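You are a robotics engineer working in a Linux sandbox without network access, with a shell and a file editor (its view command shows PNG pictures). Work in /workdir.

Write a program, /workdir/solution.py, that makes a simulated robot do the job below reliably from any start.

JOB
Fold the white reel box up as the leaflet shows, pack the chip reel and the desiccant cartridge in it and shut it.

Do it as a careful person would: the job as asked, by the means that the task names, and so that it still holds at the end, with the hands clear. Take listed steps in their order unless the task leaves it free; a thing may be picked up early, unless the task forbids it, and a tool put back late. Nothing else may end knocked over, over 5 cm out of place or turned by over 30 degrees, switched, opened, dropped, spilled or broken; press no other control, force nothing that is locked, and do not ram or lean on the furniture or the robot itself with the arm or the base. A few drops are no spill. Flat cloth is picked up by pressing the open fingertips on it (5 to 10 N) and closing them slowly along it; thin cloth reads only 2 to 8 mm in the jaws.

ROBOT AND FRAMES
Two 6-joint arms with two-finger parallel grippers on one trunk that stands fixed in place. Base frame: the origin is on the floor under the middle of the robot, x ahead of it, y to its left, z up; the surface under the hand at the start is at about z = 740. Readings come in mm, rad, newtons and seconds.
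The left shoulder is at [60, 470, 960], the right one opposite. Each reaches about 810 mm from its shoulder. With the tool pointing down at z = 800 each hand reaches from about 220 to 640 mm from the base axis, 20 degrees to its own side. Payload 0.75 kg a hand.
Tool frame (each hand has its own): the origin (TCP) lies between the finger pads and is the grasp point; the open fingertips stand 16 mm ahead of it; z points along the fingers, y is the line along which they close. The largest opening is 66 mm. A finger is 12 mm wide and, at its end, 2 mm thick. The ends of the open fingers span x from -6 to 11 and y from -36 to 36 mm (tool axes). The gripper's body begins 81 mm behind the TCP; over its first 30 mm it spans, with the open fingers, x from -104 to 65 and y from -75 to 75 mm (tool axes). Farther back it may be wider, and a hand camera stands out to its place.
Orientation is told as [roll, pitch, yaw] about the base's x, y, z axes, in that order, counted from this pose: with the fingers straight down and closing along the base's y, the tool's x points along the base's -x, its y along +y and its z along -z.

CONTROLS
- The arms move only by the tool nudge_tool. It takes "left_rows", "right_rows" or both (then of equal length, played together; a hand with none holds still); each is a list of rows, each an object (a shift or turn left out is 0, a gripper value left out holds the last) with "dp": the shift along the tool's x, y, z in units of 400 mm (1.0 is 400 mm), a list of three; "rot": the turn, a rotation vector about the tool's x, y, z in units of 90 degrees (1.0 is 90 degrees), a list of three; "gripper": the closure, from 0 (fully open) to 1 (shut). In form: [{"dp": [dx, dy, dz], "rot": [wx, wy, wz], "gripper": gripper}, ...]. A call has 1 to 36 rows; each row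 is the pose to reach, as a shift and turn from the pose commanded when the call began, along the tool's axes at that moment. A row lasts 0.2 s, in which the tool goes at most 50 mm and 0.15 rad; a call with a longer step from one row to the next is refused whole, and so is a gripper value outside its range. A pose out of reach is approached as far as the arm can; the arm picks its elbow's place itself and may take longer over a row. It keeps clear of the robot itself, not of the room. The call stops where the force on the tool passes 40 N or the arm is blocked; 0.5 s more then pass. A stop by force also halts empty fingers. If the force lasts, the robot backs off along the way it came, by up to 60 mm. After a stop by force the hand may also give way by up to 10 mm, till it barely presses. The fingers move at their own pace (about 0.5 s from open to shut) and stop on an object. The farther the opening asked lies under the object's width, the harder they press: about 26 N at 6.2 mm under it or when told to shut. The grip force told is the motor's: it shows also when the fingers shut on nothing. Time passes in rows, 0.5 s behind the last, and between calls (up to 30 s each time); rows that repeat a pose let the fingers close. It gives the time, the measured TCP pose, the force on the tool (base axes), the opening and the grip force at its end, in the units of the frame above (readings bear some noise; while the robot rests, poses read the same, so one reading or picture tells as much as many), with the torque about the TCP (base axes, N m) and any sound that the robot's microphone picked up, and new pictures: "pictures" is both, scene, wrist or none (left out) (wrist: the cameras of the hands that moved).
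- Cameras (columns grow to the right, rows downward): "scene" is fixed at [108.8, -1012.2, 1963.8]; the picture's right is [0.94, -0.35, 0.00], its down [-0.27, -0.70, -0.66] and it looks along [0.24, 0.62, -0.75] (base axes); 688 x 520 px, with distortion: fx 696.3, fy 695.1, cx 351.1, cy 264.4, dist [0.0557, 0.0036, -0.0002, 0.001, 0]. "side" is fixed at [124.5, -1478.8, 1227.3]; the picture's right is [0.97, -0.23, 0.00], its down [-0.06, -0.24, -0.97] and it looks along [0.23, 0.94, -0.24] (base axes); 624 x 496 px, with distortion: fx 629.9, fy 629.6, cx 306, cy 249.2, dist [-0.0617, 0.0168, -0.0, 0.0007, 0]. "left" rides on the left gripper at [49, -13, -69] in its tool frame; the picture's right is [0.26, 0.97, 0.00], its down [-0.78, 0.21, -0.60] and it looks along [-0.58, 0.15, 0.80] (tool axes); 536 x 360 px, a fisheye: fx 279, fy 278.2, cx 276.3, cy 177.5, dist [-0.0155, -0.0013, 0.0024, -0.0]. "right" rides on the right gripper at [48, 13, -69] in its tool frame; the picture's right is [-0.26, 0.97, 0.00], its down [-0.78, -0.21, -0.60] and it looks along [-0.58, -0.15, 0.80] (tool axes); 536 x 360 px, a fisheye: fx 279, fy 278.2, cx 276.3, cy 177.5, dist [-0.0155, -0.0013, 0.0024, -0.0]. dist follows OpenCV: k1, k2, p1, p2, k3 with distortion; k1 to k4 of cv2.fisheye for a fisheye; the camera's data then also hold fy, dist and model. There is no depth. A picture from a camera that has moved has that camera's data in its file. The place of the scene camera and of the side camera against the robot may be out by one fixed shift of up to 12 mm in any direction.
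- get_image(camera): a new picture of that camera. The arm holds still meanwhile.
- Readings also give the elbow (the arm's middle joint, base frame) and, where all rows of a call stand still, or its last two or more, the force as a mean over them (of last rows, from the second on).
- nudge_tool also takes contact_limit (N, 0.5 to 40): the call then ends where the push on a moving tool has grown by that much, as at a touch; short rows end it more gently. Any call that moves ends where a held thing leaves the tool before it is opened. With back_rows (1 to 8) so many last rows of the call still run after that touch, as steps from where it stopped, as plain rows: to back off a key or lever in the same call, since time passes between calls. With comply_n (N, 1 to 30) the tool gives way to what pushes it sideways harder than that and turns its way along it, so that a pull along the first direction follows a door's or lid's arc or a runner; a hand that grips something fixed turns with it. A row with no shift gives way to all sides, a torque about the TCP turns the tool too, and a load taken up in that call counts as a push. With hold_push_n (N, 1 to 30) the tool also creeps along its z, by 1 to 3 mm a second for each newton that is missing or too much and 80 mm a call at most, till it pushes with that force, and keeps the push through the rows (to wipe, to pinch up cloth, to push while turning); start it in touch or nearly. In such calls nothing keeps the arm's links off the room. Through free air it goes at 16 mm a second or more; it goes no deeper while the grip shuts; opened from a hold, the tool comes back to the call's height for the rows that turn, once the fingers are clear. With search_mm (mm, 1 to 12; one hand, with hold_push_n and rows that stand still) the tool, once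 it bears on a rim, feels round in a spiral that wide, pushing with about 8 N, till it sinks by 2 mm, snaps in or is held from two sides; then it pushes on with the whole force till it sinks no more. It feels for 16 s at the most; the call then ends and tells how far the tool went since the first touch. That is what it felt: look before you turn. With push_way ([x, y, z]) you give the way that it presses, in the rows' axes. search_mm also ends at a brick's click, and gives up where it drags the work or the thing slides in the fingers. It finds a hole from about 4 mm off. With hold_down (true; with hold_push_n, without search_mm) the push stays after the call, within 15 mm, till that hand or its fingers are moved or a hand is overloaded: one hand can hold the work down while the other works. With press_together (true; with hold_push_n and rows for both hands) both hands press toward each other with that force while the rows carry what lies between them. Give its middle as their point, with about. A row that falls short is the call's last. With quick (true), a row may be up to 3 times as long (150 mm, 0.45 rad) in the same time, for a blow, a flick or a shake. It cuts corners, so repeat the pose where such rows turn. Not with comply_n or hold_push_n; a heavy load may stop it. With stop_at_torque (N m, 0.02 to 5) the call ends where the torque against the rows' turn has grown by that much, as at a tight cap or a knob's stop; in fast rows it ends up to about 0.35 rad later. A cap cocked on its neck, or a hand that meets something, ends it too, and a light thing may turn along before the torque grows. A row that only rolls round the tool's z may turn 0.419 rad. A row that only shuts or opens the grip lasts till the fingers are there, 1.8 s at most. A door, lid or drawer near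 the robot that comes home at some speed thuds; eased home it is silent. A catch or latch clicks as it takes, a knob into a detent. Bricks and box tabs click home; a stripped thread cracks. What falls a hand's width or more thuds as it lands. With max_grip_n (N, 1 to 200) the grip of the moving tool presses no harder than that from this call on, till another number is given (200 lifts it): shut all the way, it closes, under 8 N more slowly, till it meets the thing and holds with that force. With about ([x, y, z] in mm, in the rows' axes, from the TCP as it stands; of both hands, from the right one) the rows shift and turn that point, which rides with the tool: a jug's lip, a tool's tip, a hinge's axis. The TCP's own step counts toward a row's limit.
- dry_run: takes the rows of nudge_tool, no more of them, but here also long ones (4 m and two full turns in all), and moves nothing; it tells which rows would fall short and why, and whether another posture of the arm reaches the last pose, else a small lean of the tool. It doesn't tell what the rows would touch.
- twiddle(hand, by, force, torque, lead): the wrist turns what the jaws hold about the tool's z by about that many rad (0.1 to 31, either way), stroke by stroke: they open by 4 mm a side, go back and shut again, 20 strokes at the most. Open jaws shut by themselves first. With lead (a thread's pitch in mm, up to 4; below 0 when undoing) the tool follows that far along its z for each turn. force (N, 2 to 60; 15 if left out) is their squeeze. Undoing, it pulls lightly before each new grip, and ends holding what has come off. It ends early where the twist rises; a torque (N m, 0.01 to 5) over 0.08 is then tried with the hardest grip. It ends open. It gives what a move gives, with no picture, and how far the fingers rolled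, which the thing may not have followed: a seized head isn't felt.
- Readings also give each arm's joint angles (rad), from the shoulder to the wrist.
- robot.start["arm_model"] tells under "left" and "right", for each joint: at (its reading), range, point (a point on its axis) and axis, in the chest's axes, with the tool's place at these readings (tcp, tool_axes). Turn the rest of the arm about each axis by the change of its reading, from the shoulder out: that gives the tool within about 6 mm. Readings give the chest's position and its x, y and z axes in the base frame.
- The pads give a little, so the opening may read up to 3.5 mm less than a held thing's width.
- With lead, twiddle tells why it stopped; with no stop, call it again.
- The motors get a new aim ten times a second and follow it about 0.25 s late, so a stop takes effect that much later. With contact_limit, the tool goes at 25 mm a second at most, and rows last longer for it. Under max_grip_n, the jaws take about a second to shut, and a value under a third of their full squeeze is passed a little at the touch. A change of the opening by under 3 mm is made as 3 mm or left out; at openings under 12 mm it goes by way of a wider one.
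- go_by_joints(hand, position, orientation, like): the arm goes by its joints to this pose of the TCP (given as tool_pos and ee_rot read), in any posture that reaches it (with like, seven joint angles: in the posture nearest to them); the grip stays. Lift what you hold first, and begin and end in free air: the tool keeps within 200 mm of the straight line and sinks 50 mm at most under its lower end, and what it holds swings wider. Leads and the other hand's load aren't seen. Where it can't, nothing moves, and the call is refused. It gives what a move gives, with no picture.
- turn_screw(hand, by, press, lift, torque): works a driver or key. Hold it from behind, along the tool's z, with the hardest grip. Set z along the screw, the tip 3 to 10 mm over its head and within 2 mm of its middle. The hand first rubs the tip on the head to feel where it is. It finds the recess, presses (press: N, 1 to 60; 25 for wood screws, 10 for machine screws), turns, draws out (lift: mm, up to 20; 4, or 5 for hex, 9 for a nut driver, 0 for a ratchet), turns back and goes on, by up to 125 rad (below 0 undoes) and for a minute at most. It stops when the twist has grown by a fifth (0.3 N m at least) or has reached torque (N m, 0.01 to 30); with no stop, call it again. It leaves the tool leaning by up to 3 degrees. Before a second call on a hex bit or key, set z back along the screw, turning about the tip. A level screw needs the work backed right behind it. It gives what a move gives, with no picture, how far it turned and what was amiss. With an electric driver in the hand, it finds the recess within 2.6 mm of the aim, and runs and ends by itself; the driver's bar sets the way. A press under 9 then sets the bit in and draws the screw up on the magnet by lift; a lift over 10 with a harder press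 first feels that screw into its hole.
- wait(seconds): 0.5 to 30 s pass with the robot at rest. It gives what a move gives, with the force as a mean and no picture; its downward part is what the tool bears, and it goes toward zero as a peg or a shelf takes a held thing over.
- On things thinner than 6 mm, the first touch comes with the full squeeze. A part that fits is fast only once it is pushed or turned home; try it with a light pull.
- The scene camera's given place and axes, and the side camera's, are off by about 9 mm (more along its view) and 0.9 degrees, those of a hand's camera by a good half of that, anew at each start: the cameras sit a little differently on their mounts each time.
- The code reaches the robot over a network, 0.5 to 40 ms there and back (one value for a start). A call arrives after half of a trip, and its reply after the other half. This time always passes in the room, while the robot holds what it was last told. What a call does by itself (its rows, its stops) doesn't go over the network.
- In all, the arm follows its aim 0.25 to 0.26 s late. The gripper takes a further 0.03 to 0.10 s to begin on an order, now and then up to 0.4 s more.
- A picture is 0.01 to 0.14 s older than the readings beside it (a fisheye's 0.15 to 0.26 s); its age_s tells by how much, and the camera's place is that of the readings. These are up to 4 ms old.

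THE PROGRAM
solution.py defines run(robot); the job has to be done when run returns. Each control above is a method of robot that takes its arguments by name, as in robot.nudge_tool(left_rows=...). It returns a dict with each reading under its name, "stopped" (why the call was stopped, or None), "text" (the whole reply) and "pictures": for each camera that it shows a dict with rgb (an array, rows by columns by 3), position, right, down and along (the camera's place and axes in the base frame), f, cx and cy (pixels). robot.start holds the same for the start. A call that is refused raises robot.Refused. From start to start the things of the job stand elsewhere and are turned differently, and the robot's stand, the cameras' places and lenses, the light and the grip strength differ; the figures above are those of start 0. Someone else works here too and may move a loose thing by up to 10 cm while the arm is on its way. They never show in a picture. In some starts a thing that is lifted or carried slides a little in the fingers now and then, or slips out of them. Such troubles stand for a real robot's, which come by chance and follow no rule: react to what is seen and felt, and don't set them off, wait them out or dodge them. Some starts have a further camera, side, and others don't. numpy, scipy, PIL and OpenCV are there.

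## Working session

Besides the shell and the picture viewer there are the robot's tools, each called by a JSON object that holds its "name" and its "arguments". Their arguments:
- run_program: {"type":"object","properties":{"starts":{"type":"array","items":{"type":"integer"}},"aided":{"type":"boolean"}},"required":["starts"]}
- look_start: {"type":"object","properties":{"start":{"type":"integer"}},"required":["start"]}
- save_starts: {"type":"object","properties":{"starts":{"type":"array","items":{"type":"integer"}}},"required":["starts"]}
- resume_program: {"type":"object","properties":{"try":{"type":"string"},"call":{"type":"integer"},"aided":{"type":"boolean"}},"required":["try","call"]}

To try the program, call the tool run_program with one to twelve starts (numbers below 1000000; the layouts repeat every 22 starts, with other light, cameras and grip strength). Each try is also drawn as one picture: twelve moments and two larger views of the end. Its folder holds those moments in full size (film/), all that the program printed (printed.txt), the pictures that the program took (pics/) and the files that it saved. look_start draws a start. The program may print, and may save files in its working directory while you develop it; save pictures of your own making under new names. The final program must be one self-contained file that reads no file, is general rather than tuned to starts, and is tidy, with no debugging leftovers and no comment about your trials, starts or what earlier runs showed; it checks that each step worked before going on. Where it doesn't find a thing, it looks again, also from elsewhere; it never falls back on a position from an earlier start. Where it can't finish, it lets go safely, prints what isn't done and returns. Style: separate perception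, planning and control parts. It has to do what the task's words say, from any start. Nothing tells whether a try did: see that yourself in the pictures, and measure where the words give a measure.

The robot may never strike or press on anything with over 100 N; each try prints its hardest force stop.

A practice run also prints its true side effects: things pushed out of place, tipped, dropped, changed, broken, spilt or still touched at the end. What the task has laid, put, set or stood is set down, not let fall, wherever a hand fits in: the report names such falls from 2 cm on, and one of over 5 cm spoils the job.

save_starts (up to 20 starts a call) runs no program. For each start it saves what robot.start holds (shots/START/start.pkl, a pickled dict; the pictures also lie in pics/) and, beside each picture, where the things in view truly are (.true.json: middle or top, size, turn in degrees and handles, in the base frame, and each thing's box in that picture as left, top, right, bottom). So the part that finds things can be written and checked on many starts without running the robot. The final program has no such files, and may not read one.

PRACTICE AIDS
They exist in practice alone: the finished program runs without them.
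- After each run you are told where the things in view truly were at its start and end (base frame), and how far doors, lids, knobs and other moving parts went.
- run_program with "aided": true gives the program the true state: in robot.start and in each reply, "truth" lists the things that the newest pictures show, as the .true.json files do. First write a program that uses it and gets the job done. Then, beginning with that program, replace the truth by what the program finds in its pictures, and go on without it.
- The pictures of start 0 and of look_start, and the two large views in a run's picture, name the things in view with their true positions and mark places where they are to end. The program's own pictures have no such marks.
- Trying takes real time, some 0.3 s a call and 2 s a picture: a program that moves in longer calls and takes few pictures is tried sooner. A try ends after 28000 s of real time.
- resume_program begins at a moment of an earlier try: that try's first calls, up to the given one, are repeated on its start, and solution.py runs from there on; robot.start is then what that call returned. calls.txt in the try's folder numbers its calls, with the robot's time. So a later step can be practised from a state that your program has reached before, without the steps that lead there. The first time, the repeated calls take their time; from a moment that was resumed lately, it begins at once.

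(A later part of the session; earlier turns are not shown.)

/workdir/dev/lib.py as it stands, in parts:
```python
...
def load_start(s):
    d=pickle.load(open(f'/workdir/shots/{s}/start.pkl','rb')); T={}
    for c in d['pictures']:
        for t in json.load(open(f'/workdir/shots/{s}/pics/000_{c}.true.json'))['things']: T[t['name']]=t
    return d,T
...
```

```bash
cd /workdir && cat src/b_vision.py; cat dev/mk dev/fake.py dev/lib.py
```

```text
# ======================================================================================================
# Perception: cameras and pictures
# ======================================================================================================

class Camera:
    """A picture with the lens and the place of its camera."""

    def __init__(self, picture):
        u, _, vt = np.linalg.svd(np.array([picture['right'], picture['down'], picture['along']], float))
        self.p, self.R = vec(*picture['position']), u @ vt
        self.f, self.c = vec(picture['f'], picture.get('fy', picture['f'])), vec(picture['cx'], picture['cy'])
        self.dist, self.fisheye = vec(*picture.get('dist', [0] * 5)), picture.get('model') == 'fisheye'
        self.rgb = picture['rgb']

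    def moved(self, R, shift):
        camera = copy.copy(self)
        camera.p, camera.R = R @ self.p + shift, self.R @ R.T
        return camera

    def nudged(self, change, pivot):
        """The camera shifted by change[:3] and turned by change[3:] about a point."""
        R = rot(change[3:])
        return self.moved(R, pivot - R @ pivot + change[:3])

    def project(self, points):
        q = (points - self.p) @ self.R.T
        if self.fisheye:
            r = np.hypot(q[..., 0], q[..., 1]) + 1e-9
            theta = np.arctan2(r, q[..., 2])
            return q[..., :2] * (theta * np.polyval([*self.dist[3::-1], 1], theta ** 2) / r)[..., None] * self.f + self.c
        m = q[..., :2] / np.maximum(q[..., 2:], 1e-3)
        return self._distort(m) * self.f + self.c

    def _distort(self, m):
        k1, k2, p1, p2, k3 = self.dist
        x, y = m[..., 0], m[..., 1]
        r2 = np.minimum(x * x + y * y, 2.)
        gain = 1 + r2 * (k1 + r2 * (k2 + r2 * k3))
        return np.stack([x * gain + 2 * p1 * x * y + p2 * (r2 + 2 * x * x),
                         y * gain + p1 * (r2 + 2 * y * y) + 2 * p2 * x * y], -1)

    def sees(self, points, border=6):
        uv = self.project(points)
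        size = vec(*self.rgb.shape[1::-1])
        return (uv > border).all(-1) & (uv < size - 1 - border).all(-1) & ((points - self.p) @ self.R[2] > 20)

    def gradient(self, points):
        """Pixels per mm along each base axis, shaped (points, 2, 3)."""
        uv = self.project(points)
        return np.stack([self.project(points + .05 * axis) - uv for axis in np.eye(3)], -1) / .05


def sample(image, uv):
    """Bilinear lookup of an image at any array of pixel positions."""
    flat = uv.reshape(-1, 2).astype(np.float32)
    grid = np.vstack([flat, np.zeros((1000 - len(flat) % 1000, 2), np.float32)]).reshape(-1, 1000, 2)
    values = cv2.remap(image, grid, None, cv2.INTER_LINEAR, borderMode=cv2.BORDER_REPLICATE)
    return values.reshape(-1, *image.shape[2:])[:len(flat)].reshape(*uv.shape[:-1], *image.shape[2:])


def blur(image, sigma):
    return cv2.GaussianBlur(image.astype(np.float32), (0, 0), sigma)


def peaks(response, positions):
    """Position (finer than the steps) and height of the greatest value in each row."""
    i = np.arange(len(response))
    j = np.clip(response.argmax(1), 1, response.shape[1] - 2)
    before, best, after = response[i, j - 1], response[i, j], response[i, j + 1]
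    shift = np.clip(.5 * (before - after) / np.minimum(before - 2 * best + after, -1e-6), -1, 1)
    return positions[j] + shift * (positions[1] - positions[0]), best


def image_normals(camera, points, tangents, outwards):
    """Pixel positions of points on an edge, and the edge's unit normals there, pointing outward."""
    uv = camera.project(points)
    along = camera.project(points + tangents) - uv
    normals = unit(np.c_[along[:, 1], -along[:, 0]])
    return uv, normals * np.sign(((camera.project(points + outwards) - uv) * normals).sum(1))[:, None]


def finger_outline(gap):
    """Points, tangents and outward directions of the fingers' outline as the hand's camera sees it."""
    near, far = fingertip(corner=1), fingertip(corner=-1)
    back, pad = vec(16.67, 17.62, -24), vec(-11.44, 2.4, -14)
    middle = (near + far + back + pad) / 4
    rows = [(a + (b - a) * t + vec(0, gap / 2, 0), unit(b - a), unit(a + (b - a) * t - middle))
            for a, b, steps in ((far, near, np.linspace(.2, .8, 6)), (near, back, np.linspace(.06, 1, 10)),
                                (far, pad, np.linspace(.08, 1, 10))) for t in steps]
    rows = np.array(rows)
    return np.concatenate([rows, rows * vec(1, -1, 1)]).transpose(1, 0, 2)


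def fit_mount(camera, gap):
    """Correct a hand camera (given in tool axes) by the fingers' outline; also gives the share that fits."""
    brightness = blur(camera.rgb.max(2), .6)
    points, tangents, outwards = finger_outline(gap)
    spread, change = vec(4, 4, 4, .006, .006, .006), np.zeros(6)
    for reach in (28, 14, 8, 4, 3):
        uv, normals = image_normals(camera.nudged(change, camera.p), points, tangents, outwards)
        steps = np.arange(-reach - 1, reach + 1.1, .5)
        profile = sample(brightness, uv[:, None] + normals[:, None] * steps[:, None])
        rise = (profile[:, 4:] - profile[:, :-4]) * (profile[:, :-4] < (70 if reach > 8 else 255))
        offsets, strength = peaks(rise, steps[2:-2])
        found = uv + normals * offsets[:, None]

        def misses(c):
            return ((found - camera.nudged(c, camera.p).project(points)) * normals).sum(1)

        for _ in range(3):
            miss = misses(change)
            weight = 2 * (strength > 18) / (1 + (miss / max(reach / 3, 1)) ** 2)
            J = np.stack([(miss - misses(change + e)) / e.sum() for e in np.diag(spread / 100)], 1)
            change = change + np.linalg.solve(J.T @ (J * weight[:, None]) + np.diag(spread ** -2),
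                                              J.T @ (weight * miss) - change / spread ** 2)
    return camera.nudged(change, camera.p), np.mean((abs(misses(change)) < 1) & (strength > 18))


class Tones:
    """What the pixels of a picture look like: card, the dark robot, or anything else."""

    def __init__(self, rgb):
        rgb = blur(rgb, .7)
        least, most = rgb.min(2), rgb.max(2)
        white = np.percentile(least, 97)
        self.pale = np.log(least + .07 * white)
        dark = most < .3 * np.percentile(most, 90)
        self.robot = cv2.dilate(cv2.morphologyEx(dark.astype(np.uint8), cv2.MORPH_OPEN, np.ones((7, 7))),
                                np.ones((7, 7))).astype(np.float32)
        self.blue = (rgb[..., 2] - rgb[..., 0]) / (rgb.sum(2) + 30)
        self.mat = (self.blue > .08) & ~dark
        self.card = np.where(dark, 0, np.where(self.mat, -1, 1)).astype(np.float32)


# ======================================================================================================
# Perception: the edges of the box
# ======================================================================================================

CUT, BEND, SCORE = range(3)


def _edge_table():
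    """Rows of u, v, outward normal, panel and kind: cut edges, bends at creases, and dark lines on the card."""
    rows = []

    def add(a, b, name, kind, spacing):
        a, b = vec(*a), vec(*b)
        length = np.linalg.norm(b - a)
        if length < 6:
            return
        count, normal = int(length / spacing), vec(b[1] - a[1], a[0] - b[0]) / length
        kin = [PANELS[k][3] for k in NAMES if name == PANELS[k][0] or k == PANELS[name][0]]
        for point in a + np.outer((np.arange(count) + .5) / count, b - a):
            joined = kind == CUT and any(inside(outline, point + .5 * normal) for outline in kin)
            rows.append((*point, *normal, NAMES.index(name), BEND if joined else kind))

    for name, (_, _, _, outline) in PANELS.items():
        for a, b in zip(outline, outline[1:] + outline[:1]):
            add(a, b, name, CUT, 5)
    scores = [((-100, WALL_V), (100, WALL_V), 'base'), ((-34, -WALL_V), (34, -WALL_V), 'base'),
              ((-96, LID_V), (96, LID_V), 'back'), ((-94, FLAP_V), (94, FLAP_V), 'lid')]
    for s in (1, -1):
        scores += [((s * SIDE_U, -100), (s * SIDE_U, 100), 'base'), ((s * 44, -105.7), (s * 74, -105.7), 'base'),
                   ((s * WING_U, 176), (s * WING_U, 362), 'lid')]
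    for a, b, name in scores:
        add(a, b, name, SCORE, 6)
    return np.array(rows)


EDGE_TABLE = _edge_table()


def card_in_the_way(box, eye, points, own):
    """For each line of sight: whether another panel lies before the point, and whether one lies on it at all."""
    before, anywhere = np.zeros(len(points), bool), np.zeros(len(points), bool)
    for k, name in enumerate(NAMES):
        R, t = box.frames[name]
        start = (eye - t) @ R
        sight = (points - t) @ R - start
        share = (CARD * (start[2] > CARD / 2) - start[2]) / np.where(abs(sight[:, 2]) < 1e-6, 1e-6, sight[:, 2])
        hit = (share > 0) & (own != k) & inside(PANELS[name][3], start[:2] + sight[:, :2] * share[:, None])
        anywhere |= hit
        before |= hit & ((1 - share) * np.linalg.norm(sight, axis=1) > 2)
    return before, anywhere


class Edges:
    """The edge points of the box that a camera can see."""

    def __init__(self, box, camera, panels=None):
        table = EDGE_TABLE if panels is None else EDGE_TABLE[np.isin(EDGE_TABLE[:, 4], panels)]
        panel, kind = table[:, 4].astype(int), table[:, 5].astype(int)
        inner = np.array([((camera.p - t) @ R)[2] > CARD / 2 for R, t in box.frames.values()])[panel]
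        flat, normal = np.c_[table[:, :2], CARD * inner], np.c_[table[:, 2:4], np.zeros(len(table))]
        points = box.place(flat, panel)
        outwards = box.place(flat + normal, panel) - points
        tangents = box.place(flat + np.cross(EZ, normal), panel) - points
        sight = camera.p - points
        across = unit(np.cross(tangents, sight))
        squint = (across * outwards).sum(1)
        across *= np.sign(squint)[:, None]
        scale = camera.f[0] / np.linalg.norm(sight, axis=1)
        hidden = card_in_the_way(box, camera.p, points, panel)[0]
        backed = card_in_the_way(box, camera.p, points + across * (2 + 2 / scale)[:, None], panel)[1]
        rim = CARD * scale * (unit(sight) * outwards).sum(1)
        bent = np.array([abs(box.angles[name]) > 12 for name in HINGES])
        by_bend = np.zeros(len(table), bool)
        for name in np.array(HINGES)[bent]:
            axis, centre = box.hinges[name]
            by_bend |= np.linalg.norm(np.cross(points - centre, axis), axis=1) < 9
        usable = np.where(kind == SCORE, inner & ~by_bend & (scale * abs(squint) > .45),
                          ~backed | (kind == CUT) & (rim > .8))
        keep = usable & ~hidden & camera.sees(points) & (abs(squint) > .12)
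        self.flat, self.panel, self.kind, self.backed = flat[keep], panel[keep], kind[keep], backed[keep]
        self.points, self.tangents, self.outwards = points[keep], tangents[keep], outwards[keep]
        self.uv, self.normals = image_normals(camera, self.points, self.tangents, self.outwards)
        self.gradient = np.einsum('ni,nij->nj', self.normals, camera.gradient(self.points))

    def measure(self, camera, tones, reach):
        """Offsets in pixels to the edges in the picture, whether one was found, and whether the robot hides it."""
        steps = np.arange(-reach - 1, reach + 1.1, .5)
        line = self.uv[:, None] + self.normals[:, None] * steps[:, None]
        profile = sample(tones.pale, line)
        response = profile[:, :-4] - profile[:, 4:]
        score = self.kind == SCORE
        response[score] = self._dark_lines(camera, tones, score, steps[2:-2]) if reach <= 7 else 0
        response[sample(tones.robot, line)[:, 2:-2] > .1] = 0
        offsets, strength = peaks(response, steps[2:-2])
        covered = sample(tones.robot, self.uv) > .1
        return offsets, (strength > .13) & ~covered, covered

    def _dark_lines(self, camera, tones, chosen, steps):
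        points, tangents, outwards = self.points[chosen, None], self.tangents[chosen, None], self.outwards[chosen, None]
        across = steps / (self.gradient * self.outwards).sum(1)[chosen, None]

        def tone(*offsets):
            return np.mean([sample(tones.pale, camera.project(points + outwards * (across + o)[..., None] + tangents * t))
                            for o in offsets for t in (-2, 0, 2)], 0)

        left, right = tone(-5, -4), tone(4, 5)
        return 5 * ((left + right) / 2 - tone(-1, 0, 1)) * (abs(left - right) < .1)


# ======================================================================================================
# Perception: one estimate of the arms' errors, the scene camera's error, and the state of the box
# ======================================================================================================

@dataclass
class Shot:
    """A picture; from a hand it has its camera in tool axes, and the joint readings."""
    source: str
    camera: Camera
    q: np.ndarray = None

    def __post_init__(self):
        self.tones = Tones(self.camera.rgb)


@dataclass
class Fit:
    """How well the model of the box lies on a picture."""
    panel: np.ndarray
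    matched: np.ndarray

    def share(self, *names):
        chosen = np.isin(self.panel, [NAMES.index(name) for name in names or NAMES])
        return self.matched[chosen].sum() / (chosen.sum() + 2.)

    def count(self, *names):
        return int(self.matched[np.isin(self.panel, [NAMES.index(name) for name in names or NAMES])].sum())


class Estimate:
    """A Kalman filter whose measurements are the edges of the box in pictures."""
    ARM = {'left': slice(0, 11), 'right': slice(11, 22)}
    SCENE, PLACE, ANGLES, JITTER = slice(22, 28), slice(28, 31), slice(31, 45), slice(45, 51)
    JITTER_SPREAD = vec(.6, .6, .8, .003, .003, .003)

    def __init__(self):
        self.x = np.r_[Kinematics.USUAL, Kinematics.USUAL, np.zeros(29)]
        self.P = np.diag(np.r_[Kinematics.SPREAD, Kinematics.SPREAD, 8, 8, 8, .012, .012, .012, 12, 12, .03,
                               np.full(len(HINGES), .1), self.JITTER_SPREAD] ** 2)

    def kinematics(self, hand, x=None):
        return Kinematics(hand, (self.x if x is None else x)[self.ARM[hand]])

    def box(self, x=None):
        x = self.x if x is None else x
        return Box(*x[self.PLACE], dict(zip(HINGES, x[self.ANGLES])))

    def _reset(self, index, value, spread):
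        self.P[index, :] = self.P[:, index] = 0
        self.x[index], self.P[index, index] = value, spread ** 2

    def expect_place(self, x, y, yaw, spread, yaw_spread):
        for i, value, s in zip(range(51)[self.PLACE], (x, y, yaw), (spread, spread, yaw_spread)):
            self._reset(i, value, s)

    def loosen_place(self, spread, yaw_spread):
        self.P[self.PLACE, self.PLACE] += np.diag(vec(spread, spread, yaw_spread) ** 2)

    def expect_angle(self, name, value, spread):
        self._reset(self.ANGLES.start + HINGES.index(name), value, spread)

    def angle_spread(self, name):
        i = self.ANGLES.start + HINGES.index(name)
        return np.sqrt(self.P[i, i])

    def camera(self, shot, x=None):
        """The camera of a shot in the base frame, and the twists by which the state moves it."""
        x = self.x if x is None else x
        twists = np.zeros((51, 6))
        if shot.q is None:
            part, camera, pivot = self.SCENE, shot.camera, shot.camera.p
        else:
            arm = self.kinematics(shot.source, x)
            pivot, R = arm.pose(shot.q)
            part, camera = self.JITTER, shot.camera.moved(R, pivot)
            twists[self.ARM[shot.source]] = arm.twists(shot.q)
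        twists[part] = [slide(a) for a in np.eye(3)] + [twist(a, pivot) for a in np.eye(3)]
        return camera.nudged(x[part], pivot), twists

    def _sensitivity(self, box, twists, points, panel, gradient):
        """Change of some pixel coordinates of points on the box with each entry of the state."""
        twists = -twists
        twists[self.PLACE] = slide(EX), slide(EY), twist(EZ, box.origin)
        twists[self.ANGLES] = [np.radians(twist(*box.hinges[name])) for name in HINGES]
        J = np.c_[np.cross(points, gradient), gradient] @ twists.T
        J[:, self.ANGLES] *= CARRIES[panel]
        return J

    def _search(self, shot):
        """The likely state that puts the outline of the box best on the border between card and mat."""
        box, (camera, twists) = self.box(), self.camera(shot)
        edges = Edges(box, camera)
        chosen = np.flatnonzero((edges.kind != SCORE) & ~edges.backed)[::2]
        if len(chosen) < 10:
            return self.x, 0.
        points, uv, normals = edges.points[chosen], edges.uv[chosen], edges.normals[chosen]
        gradient = camera.gradient(points)
        J = np.stack([self._sensitivity(box, twists, points, edges.panel[chosen], gradient[:, i]) for i in (0, 1)], 1)
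        root = np.linalg.cholesky(self.P + 1e-12 * np.eye(51))
        _, gains, modes = np.linalg.svd(J.reshape(-1, 51) @ root, full_matrices=False)
        doubt = gains[0] / np.sqrt(len(chosen))
        if doubt < 2.5:
            return self.x, doubt
        modes = root @ modes[:8].T
        motion, rng = J @ modes, np.random.default_rng(0)
        mean, spread = np.zeros(8), 1.3 * np.eye(8)
        for width in np.geomspace(max(doubt / 3, 2), 1.5, 5):
            trials = mean + rng.standard_normal((1500, 8)) @ spread
            moved = uv + np.einsum('nik,tk->tni', motion, trials)
            card, step = blur(shot.tones.card, width), normals * 1.5 * width
            merit = (sample(card, moved - step) - sample(card, moved + step)).sum(1) - (trials ** 2).sum(1)
            best = trials[np.argsort(-merit)[:40]]
            mean, spread = best[:10].mean(0), 1.2 * np.linalg.cholesky(np.cov(best.T) + 1e-5 * np.eye(8)).T
        return self.x + modes @ mean, doubt

    def fit(self, shot):
        """The state and covariance that a shot gives, and how well they fit it."""
        self.x[self.JITTER] = self.P[self.JITTER, :] = self.P[:, self.JITTER] = 0
        self.P[self.JITTER, self.JITTER] = np.diag(self.JITTER_SPREAD ** 2)
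        x, doubt = self._search(shot)
        prior = np.linalg.inv(self.P)
        for reach in (12, 8, 6, 4, 3, 3) if doubt > 2.5 and shot.q is not None else (6, 4, 3, 3):
            box, (camera, twists) = self.box(x), self.camera(shot, x)
            edges = Edges(box, camera)
            offsets, found, covered = edges.measure(camera, shot.tones, reach)
            J = self._sensitivity(box, twists, edges.points, edges.panel, edges.gradient)
            sharpness = np.linalg.norm(edges.gradient, axis=1) * vec(.4, 1.5, .7)[edges.kind]
            trust = found / (1.5 + 4 * sharpness ** 2)
            tolerance = max(reach / 5, .7) + sharpness
            step = np.zeros(51)
            for _ in range(6):
                weight = trust / (1 + ((offsets - J @ step) / tolerance) ** 2) ** 2
                information = J.T @ (J * weight[:, None]) + prior
                step = np.linalg.solve(information, J.T @ (weight * offsets) - prior @ (x - self.x))
            x = x + step
        matched = found & (abs(offsets - J @ step) < 1.2 + sharpness)
        counted = ~covered & (edges.kind != SCORE)
        return x, np.linalg.inv(information), Fit(edges.panel[counted], matched[counted])

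    def update(self, shot, share=.55, count=25):
        """Take a shot in if the model fits it."""
        x, P, fit = self.fit(shot)
        if fit.share() < share or fit.count() < count:
            return None
        self.x, self.P = x, (P + P.T) / 2
        return fit


#!/bin/bash
# usage: mk TRIAL [RUN MARK] : builds solution.py from src + shim + trial
cd /workdir; : > /tmp/state.py
if [ -n "$2" ]; then python3 -c "
import pickle,base64
m=pickle.load(open('runs/$2/marks.pkl','rb'))['$3']; print('STATE=%r'%base64.b64encode(pickle.dumps(m)).decode(),file=open('/tmp/state.py','w')); print('call',m['n'])"; fi
cat src/[a-y]_*.py dev/shim.py /tmp/state.py $(for f in $1; do echo dev/$f.py; done) > solution.py; python3 -m py_compile solution.py
# a stand-in robot without physics: checks that a trial runs and plans
import sys,pickle,json,numpy as np
src=open('/workdir/solution.py').read(); G={'__name__':'sol'}; import types; m=types.ModuleType('sol'); sys.modules['sol']=m; G=m.__dict__; exec(compile(src,'solution.py','exec'),G)
from scipy.spatial.transform import Rotation
import os; os.chdir('/tmp')
class Fake:
    Refused=RuntimeError
    def __init__(s,k):
        s.start=pickle.load(open(f'/workdir/shots/{k}/start.pkl','rb')); T={}
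        for c in s.start['pictures']:
            for t in json.load(open(f'/workdir/shots/{k}/pics/000_{c}.true.json'))['things']: T[t['name']]=t
        s.start['truth']=list(T.values())
        if 'STATE' in G:
            st=pickle.loads(G['base64'].b64decode(G['STATE'])); s.start.update(G['thaw'](st['job'],{}).rig.reading); s.start['truth']=[]
        s.r=dict(s.start); s.cmd={h:s.pose(h) for h in('left','right')}
    def pose(s,h): return np.array(s.r[h+'_tool_pos']),Rotation.from_euler('xyz',s.r[h+'_ee_rot']).as_matrix()@G['HAND_DOWN']
    def set(s,h,p,R):
        s.cmd[h]=p,R; a=G['DEV'].get('arms',{}).get(h)
        if a is not None: P=G['Posture'](h,a.q); p,R=P.p,P.R
        s.r[h+'_tool_pos']=p; s.r[h+'_ee_rot']=Rotation.from_matrix(R@G['HAND_DOWN']).as_euler('xyz')
    def go_by_joints(s,hand,position,orientation): s.set(hand,np.array(position),Rotation.from_euler('xyz',orientation).as_matrix()@G['HAND_DOWN']); return dict(s.r)
    def nudge_tool(s,**k):
        for h in('left','right'):
            if h+'_rows' in k:
                r=k[h+'_rows'][-1]; p,R=s.cmd[h]; s.set(h,p+R@r['dp']*400,R@Rotation.from_rotvec(np.array(r['rot'])*np.pi/2).as_matrix()); n=len(k[h+'_rows'])
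                for r in k[h+'_rows']:
                    if 'gripper' in r: s.r[h+'_gripper_width']=66*(1-r['gripper'])
        s.r['clock']=round(s.r['clock']+.2*n+.5,1); return dict(s.r)
    def get_image(s,camera): return dict(s.r)
    def wait(s,seconds): return dict(s.r)
i0=G['Rig']._play
def play(s,c,o): G['DEV']['arms']=s.arms; i0(s,c,o)
G['Rig']._play=play
G['Estimate'].update=lambda s,*a,**k:G['Fit'](np.zeros(99,int),np.ones(99,bool))
sh=G['Rig'].shot; G['Rig'].shot=lambda s,*a,**k:None
G['truth_sync']=lambda *a,**k:None
G['run'](Fake(int(sys.argv[1])))
import pickle,json,time,sys,glob,os
for f in sorted(glob.glob('/workdir/src/[a-y]_*.py')): exec(compile(open(f).read(),f,'exec'))
np.set_printoptions(precision=1,suppress=True,linewidth=200)
def load_start(s):
    d=pickle.load(open(f'/workdir/shots/{s}/start.pkl','rb')); T={}
    for c in d['pictures']:
        for t in json.load(open(f'/workdir/shots/{s}/pics/000_{c}.true.json'))['things']: T[t['name']]=t
    return d,T
def overlay(est,shot,scale=1.5,x=None):
    cam,_=est.camera(shot,x); e=Edges(est.box(x),cam); off,found,cov=e.measure(cam,shot.tones,3); im=cv2.resize(cam.rgb[...,::-1],None,fx=scale,fy=scale)
    for p,o,f,c in zip(e.uv,off,found,cov): cv2.circle(im,tuple(int(v) for v in (p+.5)*scale),1+int(scale>1.6),(128,128,128) if c else (0,200,0) if f and abs(o)<1.5 else (0,0,255) if f else (255,0,255),-1)
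    return im
def sheet(ims,cols,name='a'):
    H=max(i.shape[0] for i in ims); W=max(i.shape[1] for i in ims); S=np.zeros((H*-(-len(ims)//cols),W*cols,3),np.uint8)
    for k,i in enumerate(ims): S[k//cols*H:k//cols*H+i.shape[0],k%cols*W:k%cols*W+i.shape[1]]=i
    cv2.imwrite(f'/workdir/v/{name}.png',S)
def load_rec(run):
    S,L=pickle.load(open(f'/workdir/runs/{run}/rec.pkl','rb')); out=[]
    for s in S:
        cam=object.__new__(Camera); cam.__dict__.update(s['cam']); cam.rgb=cv2.imdecode(s['cam']['rgb'],1)
        est=Estimate(); est.x,est.P=s['x'].copy(),s['P'].copy(); s['est']=est; s['shot']=Shot(s['source'],cam,s['q']); out.append(s)
    return out
```

View /workdir/start0/pics/000_scene.png

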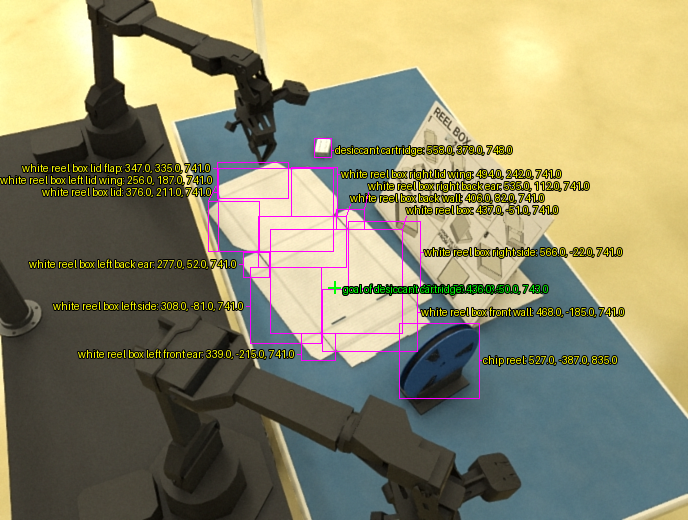

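```bash
cd /workdir && ls runs/034* && cat runs/034*/printed.txt | head -40; ls v | head -80; python3 -c "
import json
for t in json.load(open('shots/17/pics/000_scene.true.json'))['things']: print(t)
"
```

```text
calls.txt
film
film.png
marks.pkl
pics
printed.txt
rec.pkl
solution.py
fold_stages side+ 0.29 right [-85, -1, 8, 20]
0.96 60:48:53.7/0 r43 | 120:100:100.2/0 r41 | 163:139:138.7/0 r31 [412 53 y-23 side+=71.4 front ear+=-0.5 back ear+=-0.5]
est [np.float64(0.67), np.float64(0.89)] [71.4 -2.  -0.9] [410.9  52.3]
fold_stages side- -0.02 left [85, 1, 8, -20]
0.96 62:70:10.1/0 r37 | 121:128:10.1/0 r41 | 163:167:10.1/0 r38 [429 45 y-23 side-=10.1 front ear-=0.5 back ear-=-0.0]
est [np.float64(0.75), np.float64(0.6)] [ 80.4 -20.  -25.3] [425.2  45.5]
MARK sides 89 t 159.6
front ear+ 0.78 right ['62.0/87.5(2,3,13)', '114.7/74.0(3,4,14)', '144.0/63.0(4,2,14)'] [429 45 y-24 front ear+=71.8 side+=62.7]
front ear- -0.26 right ['0.8/11.9(4,5,13)', '0.8/11.9(0,6,13)', '0.8/11.9(-3,5,14)'] [431 45 y-23 front ear-=0.8 side-=11.9]
back ear+ -0.03 left ['12.4/87.3(1,1,4)', '7.5/79.8(3,-2,4)', '0.8/69.4(2,-0,1)'] [374 30 y-25 back ear+=1.1 side+=71.6]
                                  ~~~^^^^^^^
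  File "solution.py", line 1386, in ear
    job.rig.move(h,*seg); out.append('%s/%s(%.0f,%.0f,%.0f)'%(T[TN[n]]['now'],T[TN[PANELS[n][0]]]['now'],*(job.box.local(job.rig.actual(h).point)-job.box.local(seg[-1].point))))
    ~~~~~~~~~~~~^^^^^^^^
  File "solution.py", line 1085, in move
    self.move_both({hand: aims}, **options)
    ~~~~~~~~~~~~~~^^^^^^^^^^^^^^^^^^^^^^^^^
  File "solution.py", line 1099, in move_both
    self._play(commands, options)
    ~~~~~~~~~~^^^^^^^^^^^^^^^^^^^
  File "solution.py", line 1305, in _play
    _play0(s,commands,options)
    ~~~~~~^^^^^^^^^^^^^^^^^^^^
  File "solution.py", line 1132, in _play
    raise Stopped(self.reading['stopped'])
<run_path>.Stopped: stopped in row 3 (left hand): the force on the tool passed its limit at 48 N (the readings are from after the stop); the commanded pose is now the measured one

a.png
b.png
leaf.png
scenes0.png
scenes1.png
scenes2.png
tops.png
{'name': 'white reel box', 'centre': [413.0, 61.0, 741.0], 'size': [213.0, 223.0, 3.0], 'yaw': -21.0, 'tilt': 0, 'foot_top_z': [740.0, 743.0], 'box': [224, 240, 341, 327]}
{'name': 'chip reel', 'centre': [626.0, -257.0, 835.0], 'size': [178.0, 178.0, 18.0], 'yaw': 32.0, 'tilt': 90, 'foot_top_z': [744.0, 926.0], 'box': [442, 239, 468, 317]}
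{'name': 'white reel box inside', 'top': [414.0, 63.0, 743.0], 'size': [186.0, 186.0], 'yaw': -21.0}
{'name': 'desiccant cartridge', 'centre': [373.0, 518.0, 748.0], 'size': [56.0, 36.0, 17.0], 'yaw': 145.0, 'tilt': 0, 'foot_top_z': [740.0, 757.0], 'box': [148, 187, 172, 201]}
{'name': 'white reel box left back ear', 'centre': [339.0, 236.0, 741.0], 'handles': [[356.0, 253.0, 741.0]], 'moves': 'turns', 'axis': [0.93, -0.36, 0.0], 'pivot': [328.0, 210.0, 741.0], 'now': 0.0, 'shut_open': [90.0, 0.0], 'box': [200, 246, 223, 267]}
{'name': 'white reel box back wall', 'centre': [462.0, 189.0, 741.0], 'moves': 'turns', 'axis': [0.93, -0.36, 0.0], 'pivot': [453.0, 165.0, 741.0], 'now': -0.0, 'shut_open': [90.0, 0.0], 'box': [220, 228, 310, 261]}
{'name': 'white reel box left side', 'centre': [290.0, 108.0, 741.0], 'moves': 'turns', 'axis': [0.36, 0.93, 0.0], 'pivot': [314.0, 99.0, 741.0], 'now': 0.0, 'shut_open': [90.0, 0.0], 'box': [204, 262, 249, 334]}
{'name': 'white reel box left lid wing', 'centre': [396.0, 360.0, 741.0], 'handles': [[387.0, 376.0, 741.0]], 'moves': 'turns', 'axis': [0.36, 0.93, 0.0], 'pivot': [414.0, 349.0, 741.0], 'now': 0.0, 'shut_open': [90.0, 0.0], 'box': [187, 198, 221, 246]}
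{'name': 'white reel box lid', 'centre': [509.0, 312.0, 741.0], 'moves': 'turns', 'axis': [0.93, -0.36, 0.0], 'pivot': [471.0, 213.0, 741.0], 'now': 0.0, 'shut_open': [90.0, 0.0], 'box': [202, 180, 303, 247]}
{'name': 'white reel box right back ear', 'centre': [585.0, 142.0, 741.0], 'handles': [[589.0, 164.0, 741.0]], 'moves': 'turns', 'axis': [0.93, -0.36, 0.0], 'pivot': [576.0, 115.0, 741.0], 'now': 0.0, 'shut_open': [90.0, 0.0], 'box': [306, 223, 331, 241]}
{'name': 'white reel box right side', 'centre': [537.0, 14.0, 741.0], 'moves': 'turns', 'axis': [-0.36, -0.93, 0.0], 'pivot': [513.0, 23.0, 741.0], 'now': 0.0, 'shut_open': [90.0, 0.0], 'box': [311, 236, 364, 299]}
{'name': 'white reel box left front ear', 'centre': [241.0, -20.0, 741.0], 'handles': [[242.0, -45.0, 741.0]], 'moves': 'turns', 'axis': [-0.93, 0.36, 0.0], 'pivot': [251.0, 7.0, 741.0], 'now': -0.0, 'shut_open': [90.0, 0.0], 'box': [226, 327, 255, 352]}
{'name': 'white reel box right lid wing', 'centre': [625.0, 272.0, 741.0], 'handles': [[643.0, 278.0, 741.0]], 'moves': 'turns', 'axis': [-0.36, -0.93, 0.0], 'pivot': [605.0, 276.0, 741.0], 'now': 0.0, 'shut_open': [90.0, 0.0], 'box': [279, 181, 312, 227]}
{'name': 'white reel box front wall', 'centre': [364.0, -67.0, 741.0], 'moves': 'turns', 'axis': [-0.93, 0.36, 0.0], 'pivot': [373.0, -43.0, 741.0], 'now': -0.0, 'shut_open': [90.0, 0.0], 'box': [249, 315, 298, 346]}
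{'name': 'white reel box lid flap', 'centre': [555.0, 432.0, 741.0], 'handles': [[560.0, 444.0, 741.0]], 'moves': 'turns', 'axis': [0.93, -0.36, 0.0], 'pivot': [547.0, 412.0, 741.0], 'now': 0.0, 'shut_open': [90.0, 0.0], 'box': [203, 173, 275, 196]}
{'name': 'white reel box wall top', 'centre': [354.0, -94.0, 741.0], 'moves': 'turns', 'axis': [-0.93, 0.36, 0.0], 'pivot': [355.0, -91.0, 741.0], 'now': -0.0, 'shut_open': [90.0, 0.0], 'box': [257, 333, 298, 347]}
```

View /workdir/v/leaf.png

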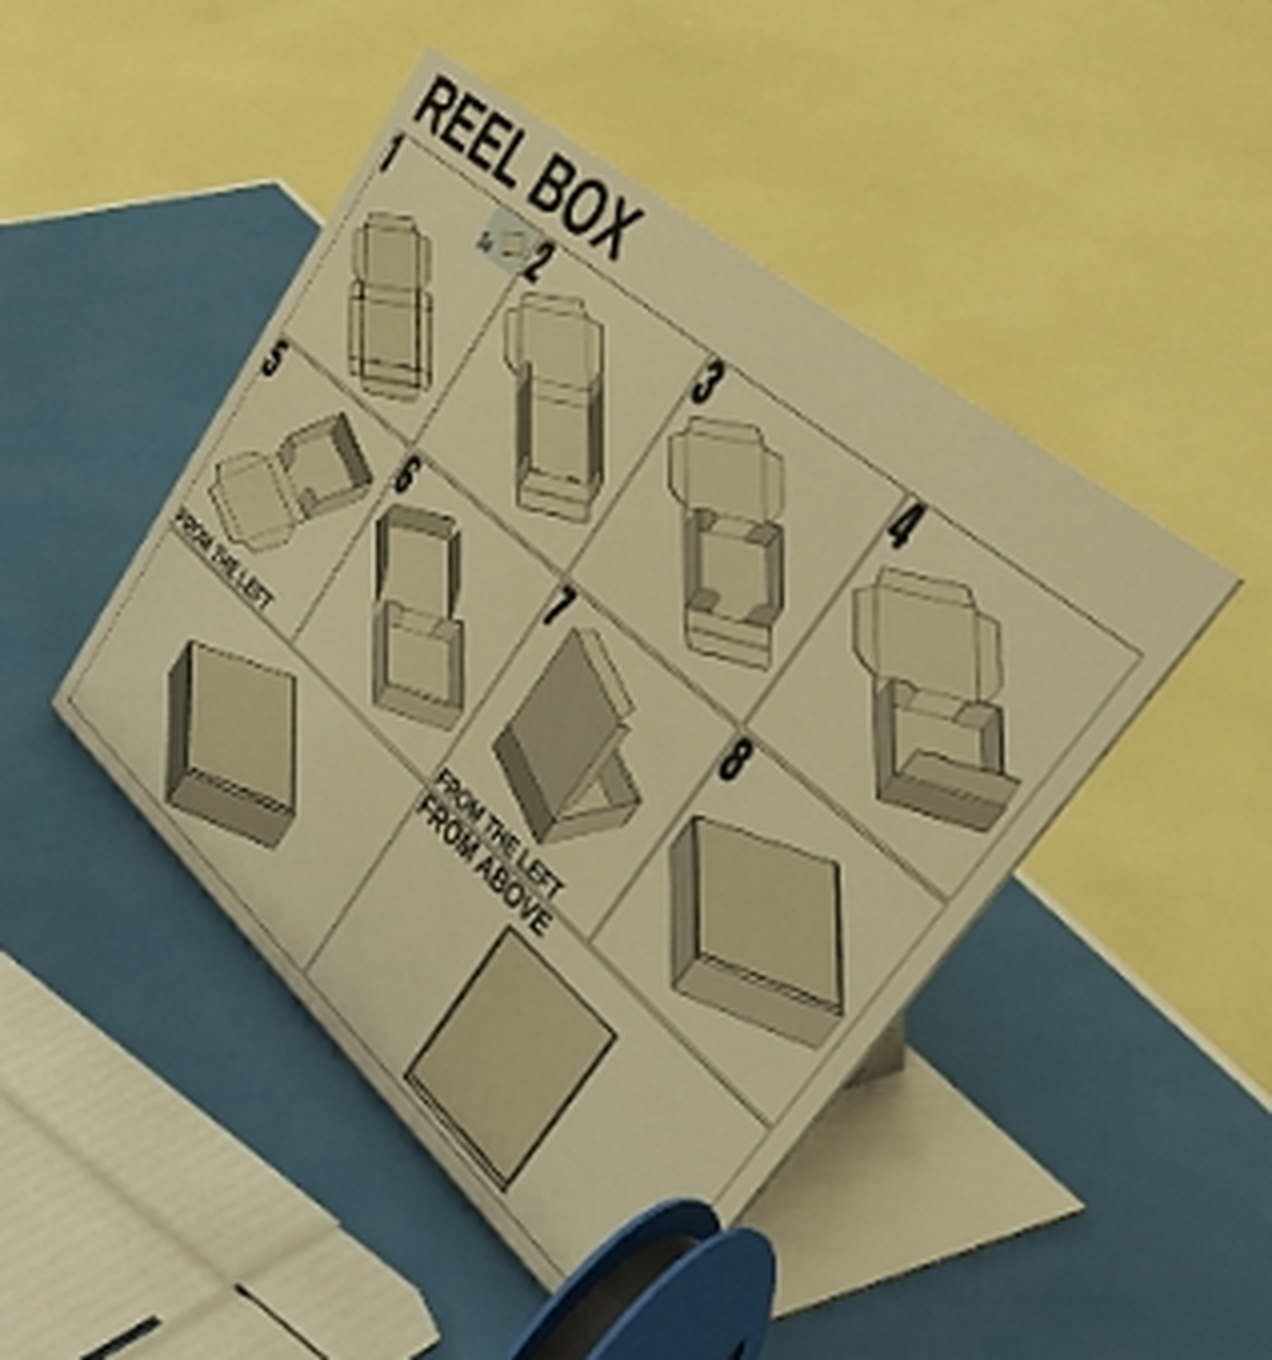

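```bash
cd /workdir && cat runs/034*/calls.txt | cut -c1-220 | sed -n '52,80p'
```

```text
52 92.8 s nudge_tool
53 96.1 s nudge_tool
54 100.9 s nudge_tool
55 104.4 s nudge_tool
56 108.0 s nudge_tool
57 109.5 s nudge_tool
58 109.5 s get_image
59 111.4 s nudge_tool
60 113.5 s nudge_tool
61 115.7 s nudge_tool
62 117.4 s nudge_tool
63 117.4 s get_image
64 120.4 s nudge_tool
65 121.7 s nudge_tool
66 121.7 s get_image
67 121.8 s get_image
68 122.7 s nudge_tool
69 123.4 s nudge_tool
70 126.7 s nudge_tool
71 129.5 s nudge_tool
72 133.6 s nudge_tool
73 137.4 s nudge_tool
74 138.7 s nudge_tool
75 138.7 s get_image
76 140.5 s nudge_tool
77 142.7 s nudge_tool
78 144.8 s nudge_tool
79 146.5 s nudge_tool
80 146.5 s get_image
```

```bash
cd /workdir && cat > dev/lay.py <<'E'
exec(open('/workdir/dev/lib.py').read())
im=np.full((800,1300,3),255,np.uint8)
def px(p): return (int(650-p[1]),int(900-p[0]))
for s in range(22):
    d,T=load_start(s); b=T['white reel box']; r=T['chip reel']; l=T.get('box leaflet'); c=T.get('desiccant cartridge')
    print(s,b['centre'][:2],b['yaw'],'reel',r['centre'][:2],r['yaw'],'leaf',l and (l['centre'],l['yaw']),'des',c and (c['centre'][:2],c['yaw']),'side' in d['pictures'])
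print([k for k in T], l)
E
python3 dev/lay.py | sed 's/\.0//g'
```

```text
0 [437, -51] 13 reel [527, -387] 13 leaf None des ([558, 379], 62) True
1 [397, -148] 12 reel [391, -429] 30 leaf None des ([569, 283], -124) True
2 [436, 159] 26 reel [405, -290] 1 leaf None des ([554, 492], -111) True
3 [465, -149] 11 reel [525, -423] -7 leaf None des ([531, 311], 30) True
4 [366, -94] -5 reel [580, -347] 1 leaf ([707, 17, 873], -90) des ([557, 426], -124) True
5 [474, -44] 18 reel [617, -295] 28 leaf None des ([329, 446], -167) True
6 [459, -12] -5 reel [393, -392] -12 leaf None des ([471, 480], 122) True
7 [426, -142] -9 reel [424, -453] -19 leaf None des ([624, 326], -29) True
8 [475, -7] 14 reel [599, -306] 37 leaf None des ([382, 498], -19) True
9 [416, -117] 10 reel [535, -374] 15 leaf ([729, 8, 873], -98) des ([532, 332], 69) True
10 [459, -57] 27 reel [416, -447] -31 leaf None des ([516, 396], -98) True
11 [442, 88] -2 reel [514, -313] 13 leaf None des ([329, 555], -88) True
12 [364, 3] 21 reel [539, -321] 21 leaf None des ([492, 321], -155) True
13 [427, 291] 146 reel [529, -282] -10 leaf None des ([467, 600], -151) True
14 [421, -126] 24 reel [582, -443] 31 leaf None des ([267, 421], 91) True
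15 [472, -77] 16 reel [573, -429] -14 leaf None des ([469, 442], -86) True
16 [474, -109] 36 reel [688, -412] -32 leaf None des ([380, 383], -174) True
17 [413, 61] -21 reel [626, -257] 32 leaf None des ([373, 518], 145) True
18 [375, -74] 16 reel [496, -401] -27 leaf None des ([462, 386], -176) True
19 [406, -68] 6 reel [649, -297] -12 leaf None des ([415, 452], -67) True
20 [391, -140] 5 reel [471, -445] 2 leaf None des ([455, 370], -123) True
21 [413, 59] -3 reel [475, -314] 34 leaf ([778, 120, 873], -81) des ([449, 547], 65) True
['white reel box', 'chip reel', 'white reel box inside', 'desiccant cartridge', 'white reel box lid', 'white reel box back wall', 'white reel box left lid wing', 'white reel box right lid wing', 'white reel box left back ear', 'white reel box right back ear', 'white reel box lid flap', 'white reel box left side', 'white reel box right side', 'box leaflet', 'white reel box front wall'] {'name': 'box leaflet', 'centre': [778, 120, 873], 'size': [420, 193, 265], 'yaw': -81, 'tilt': 0, 'foot_top_z': [740, 1005], 'box': [-16, 214, 257, 507]}
```

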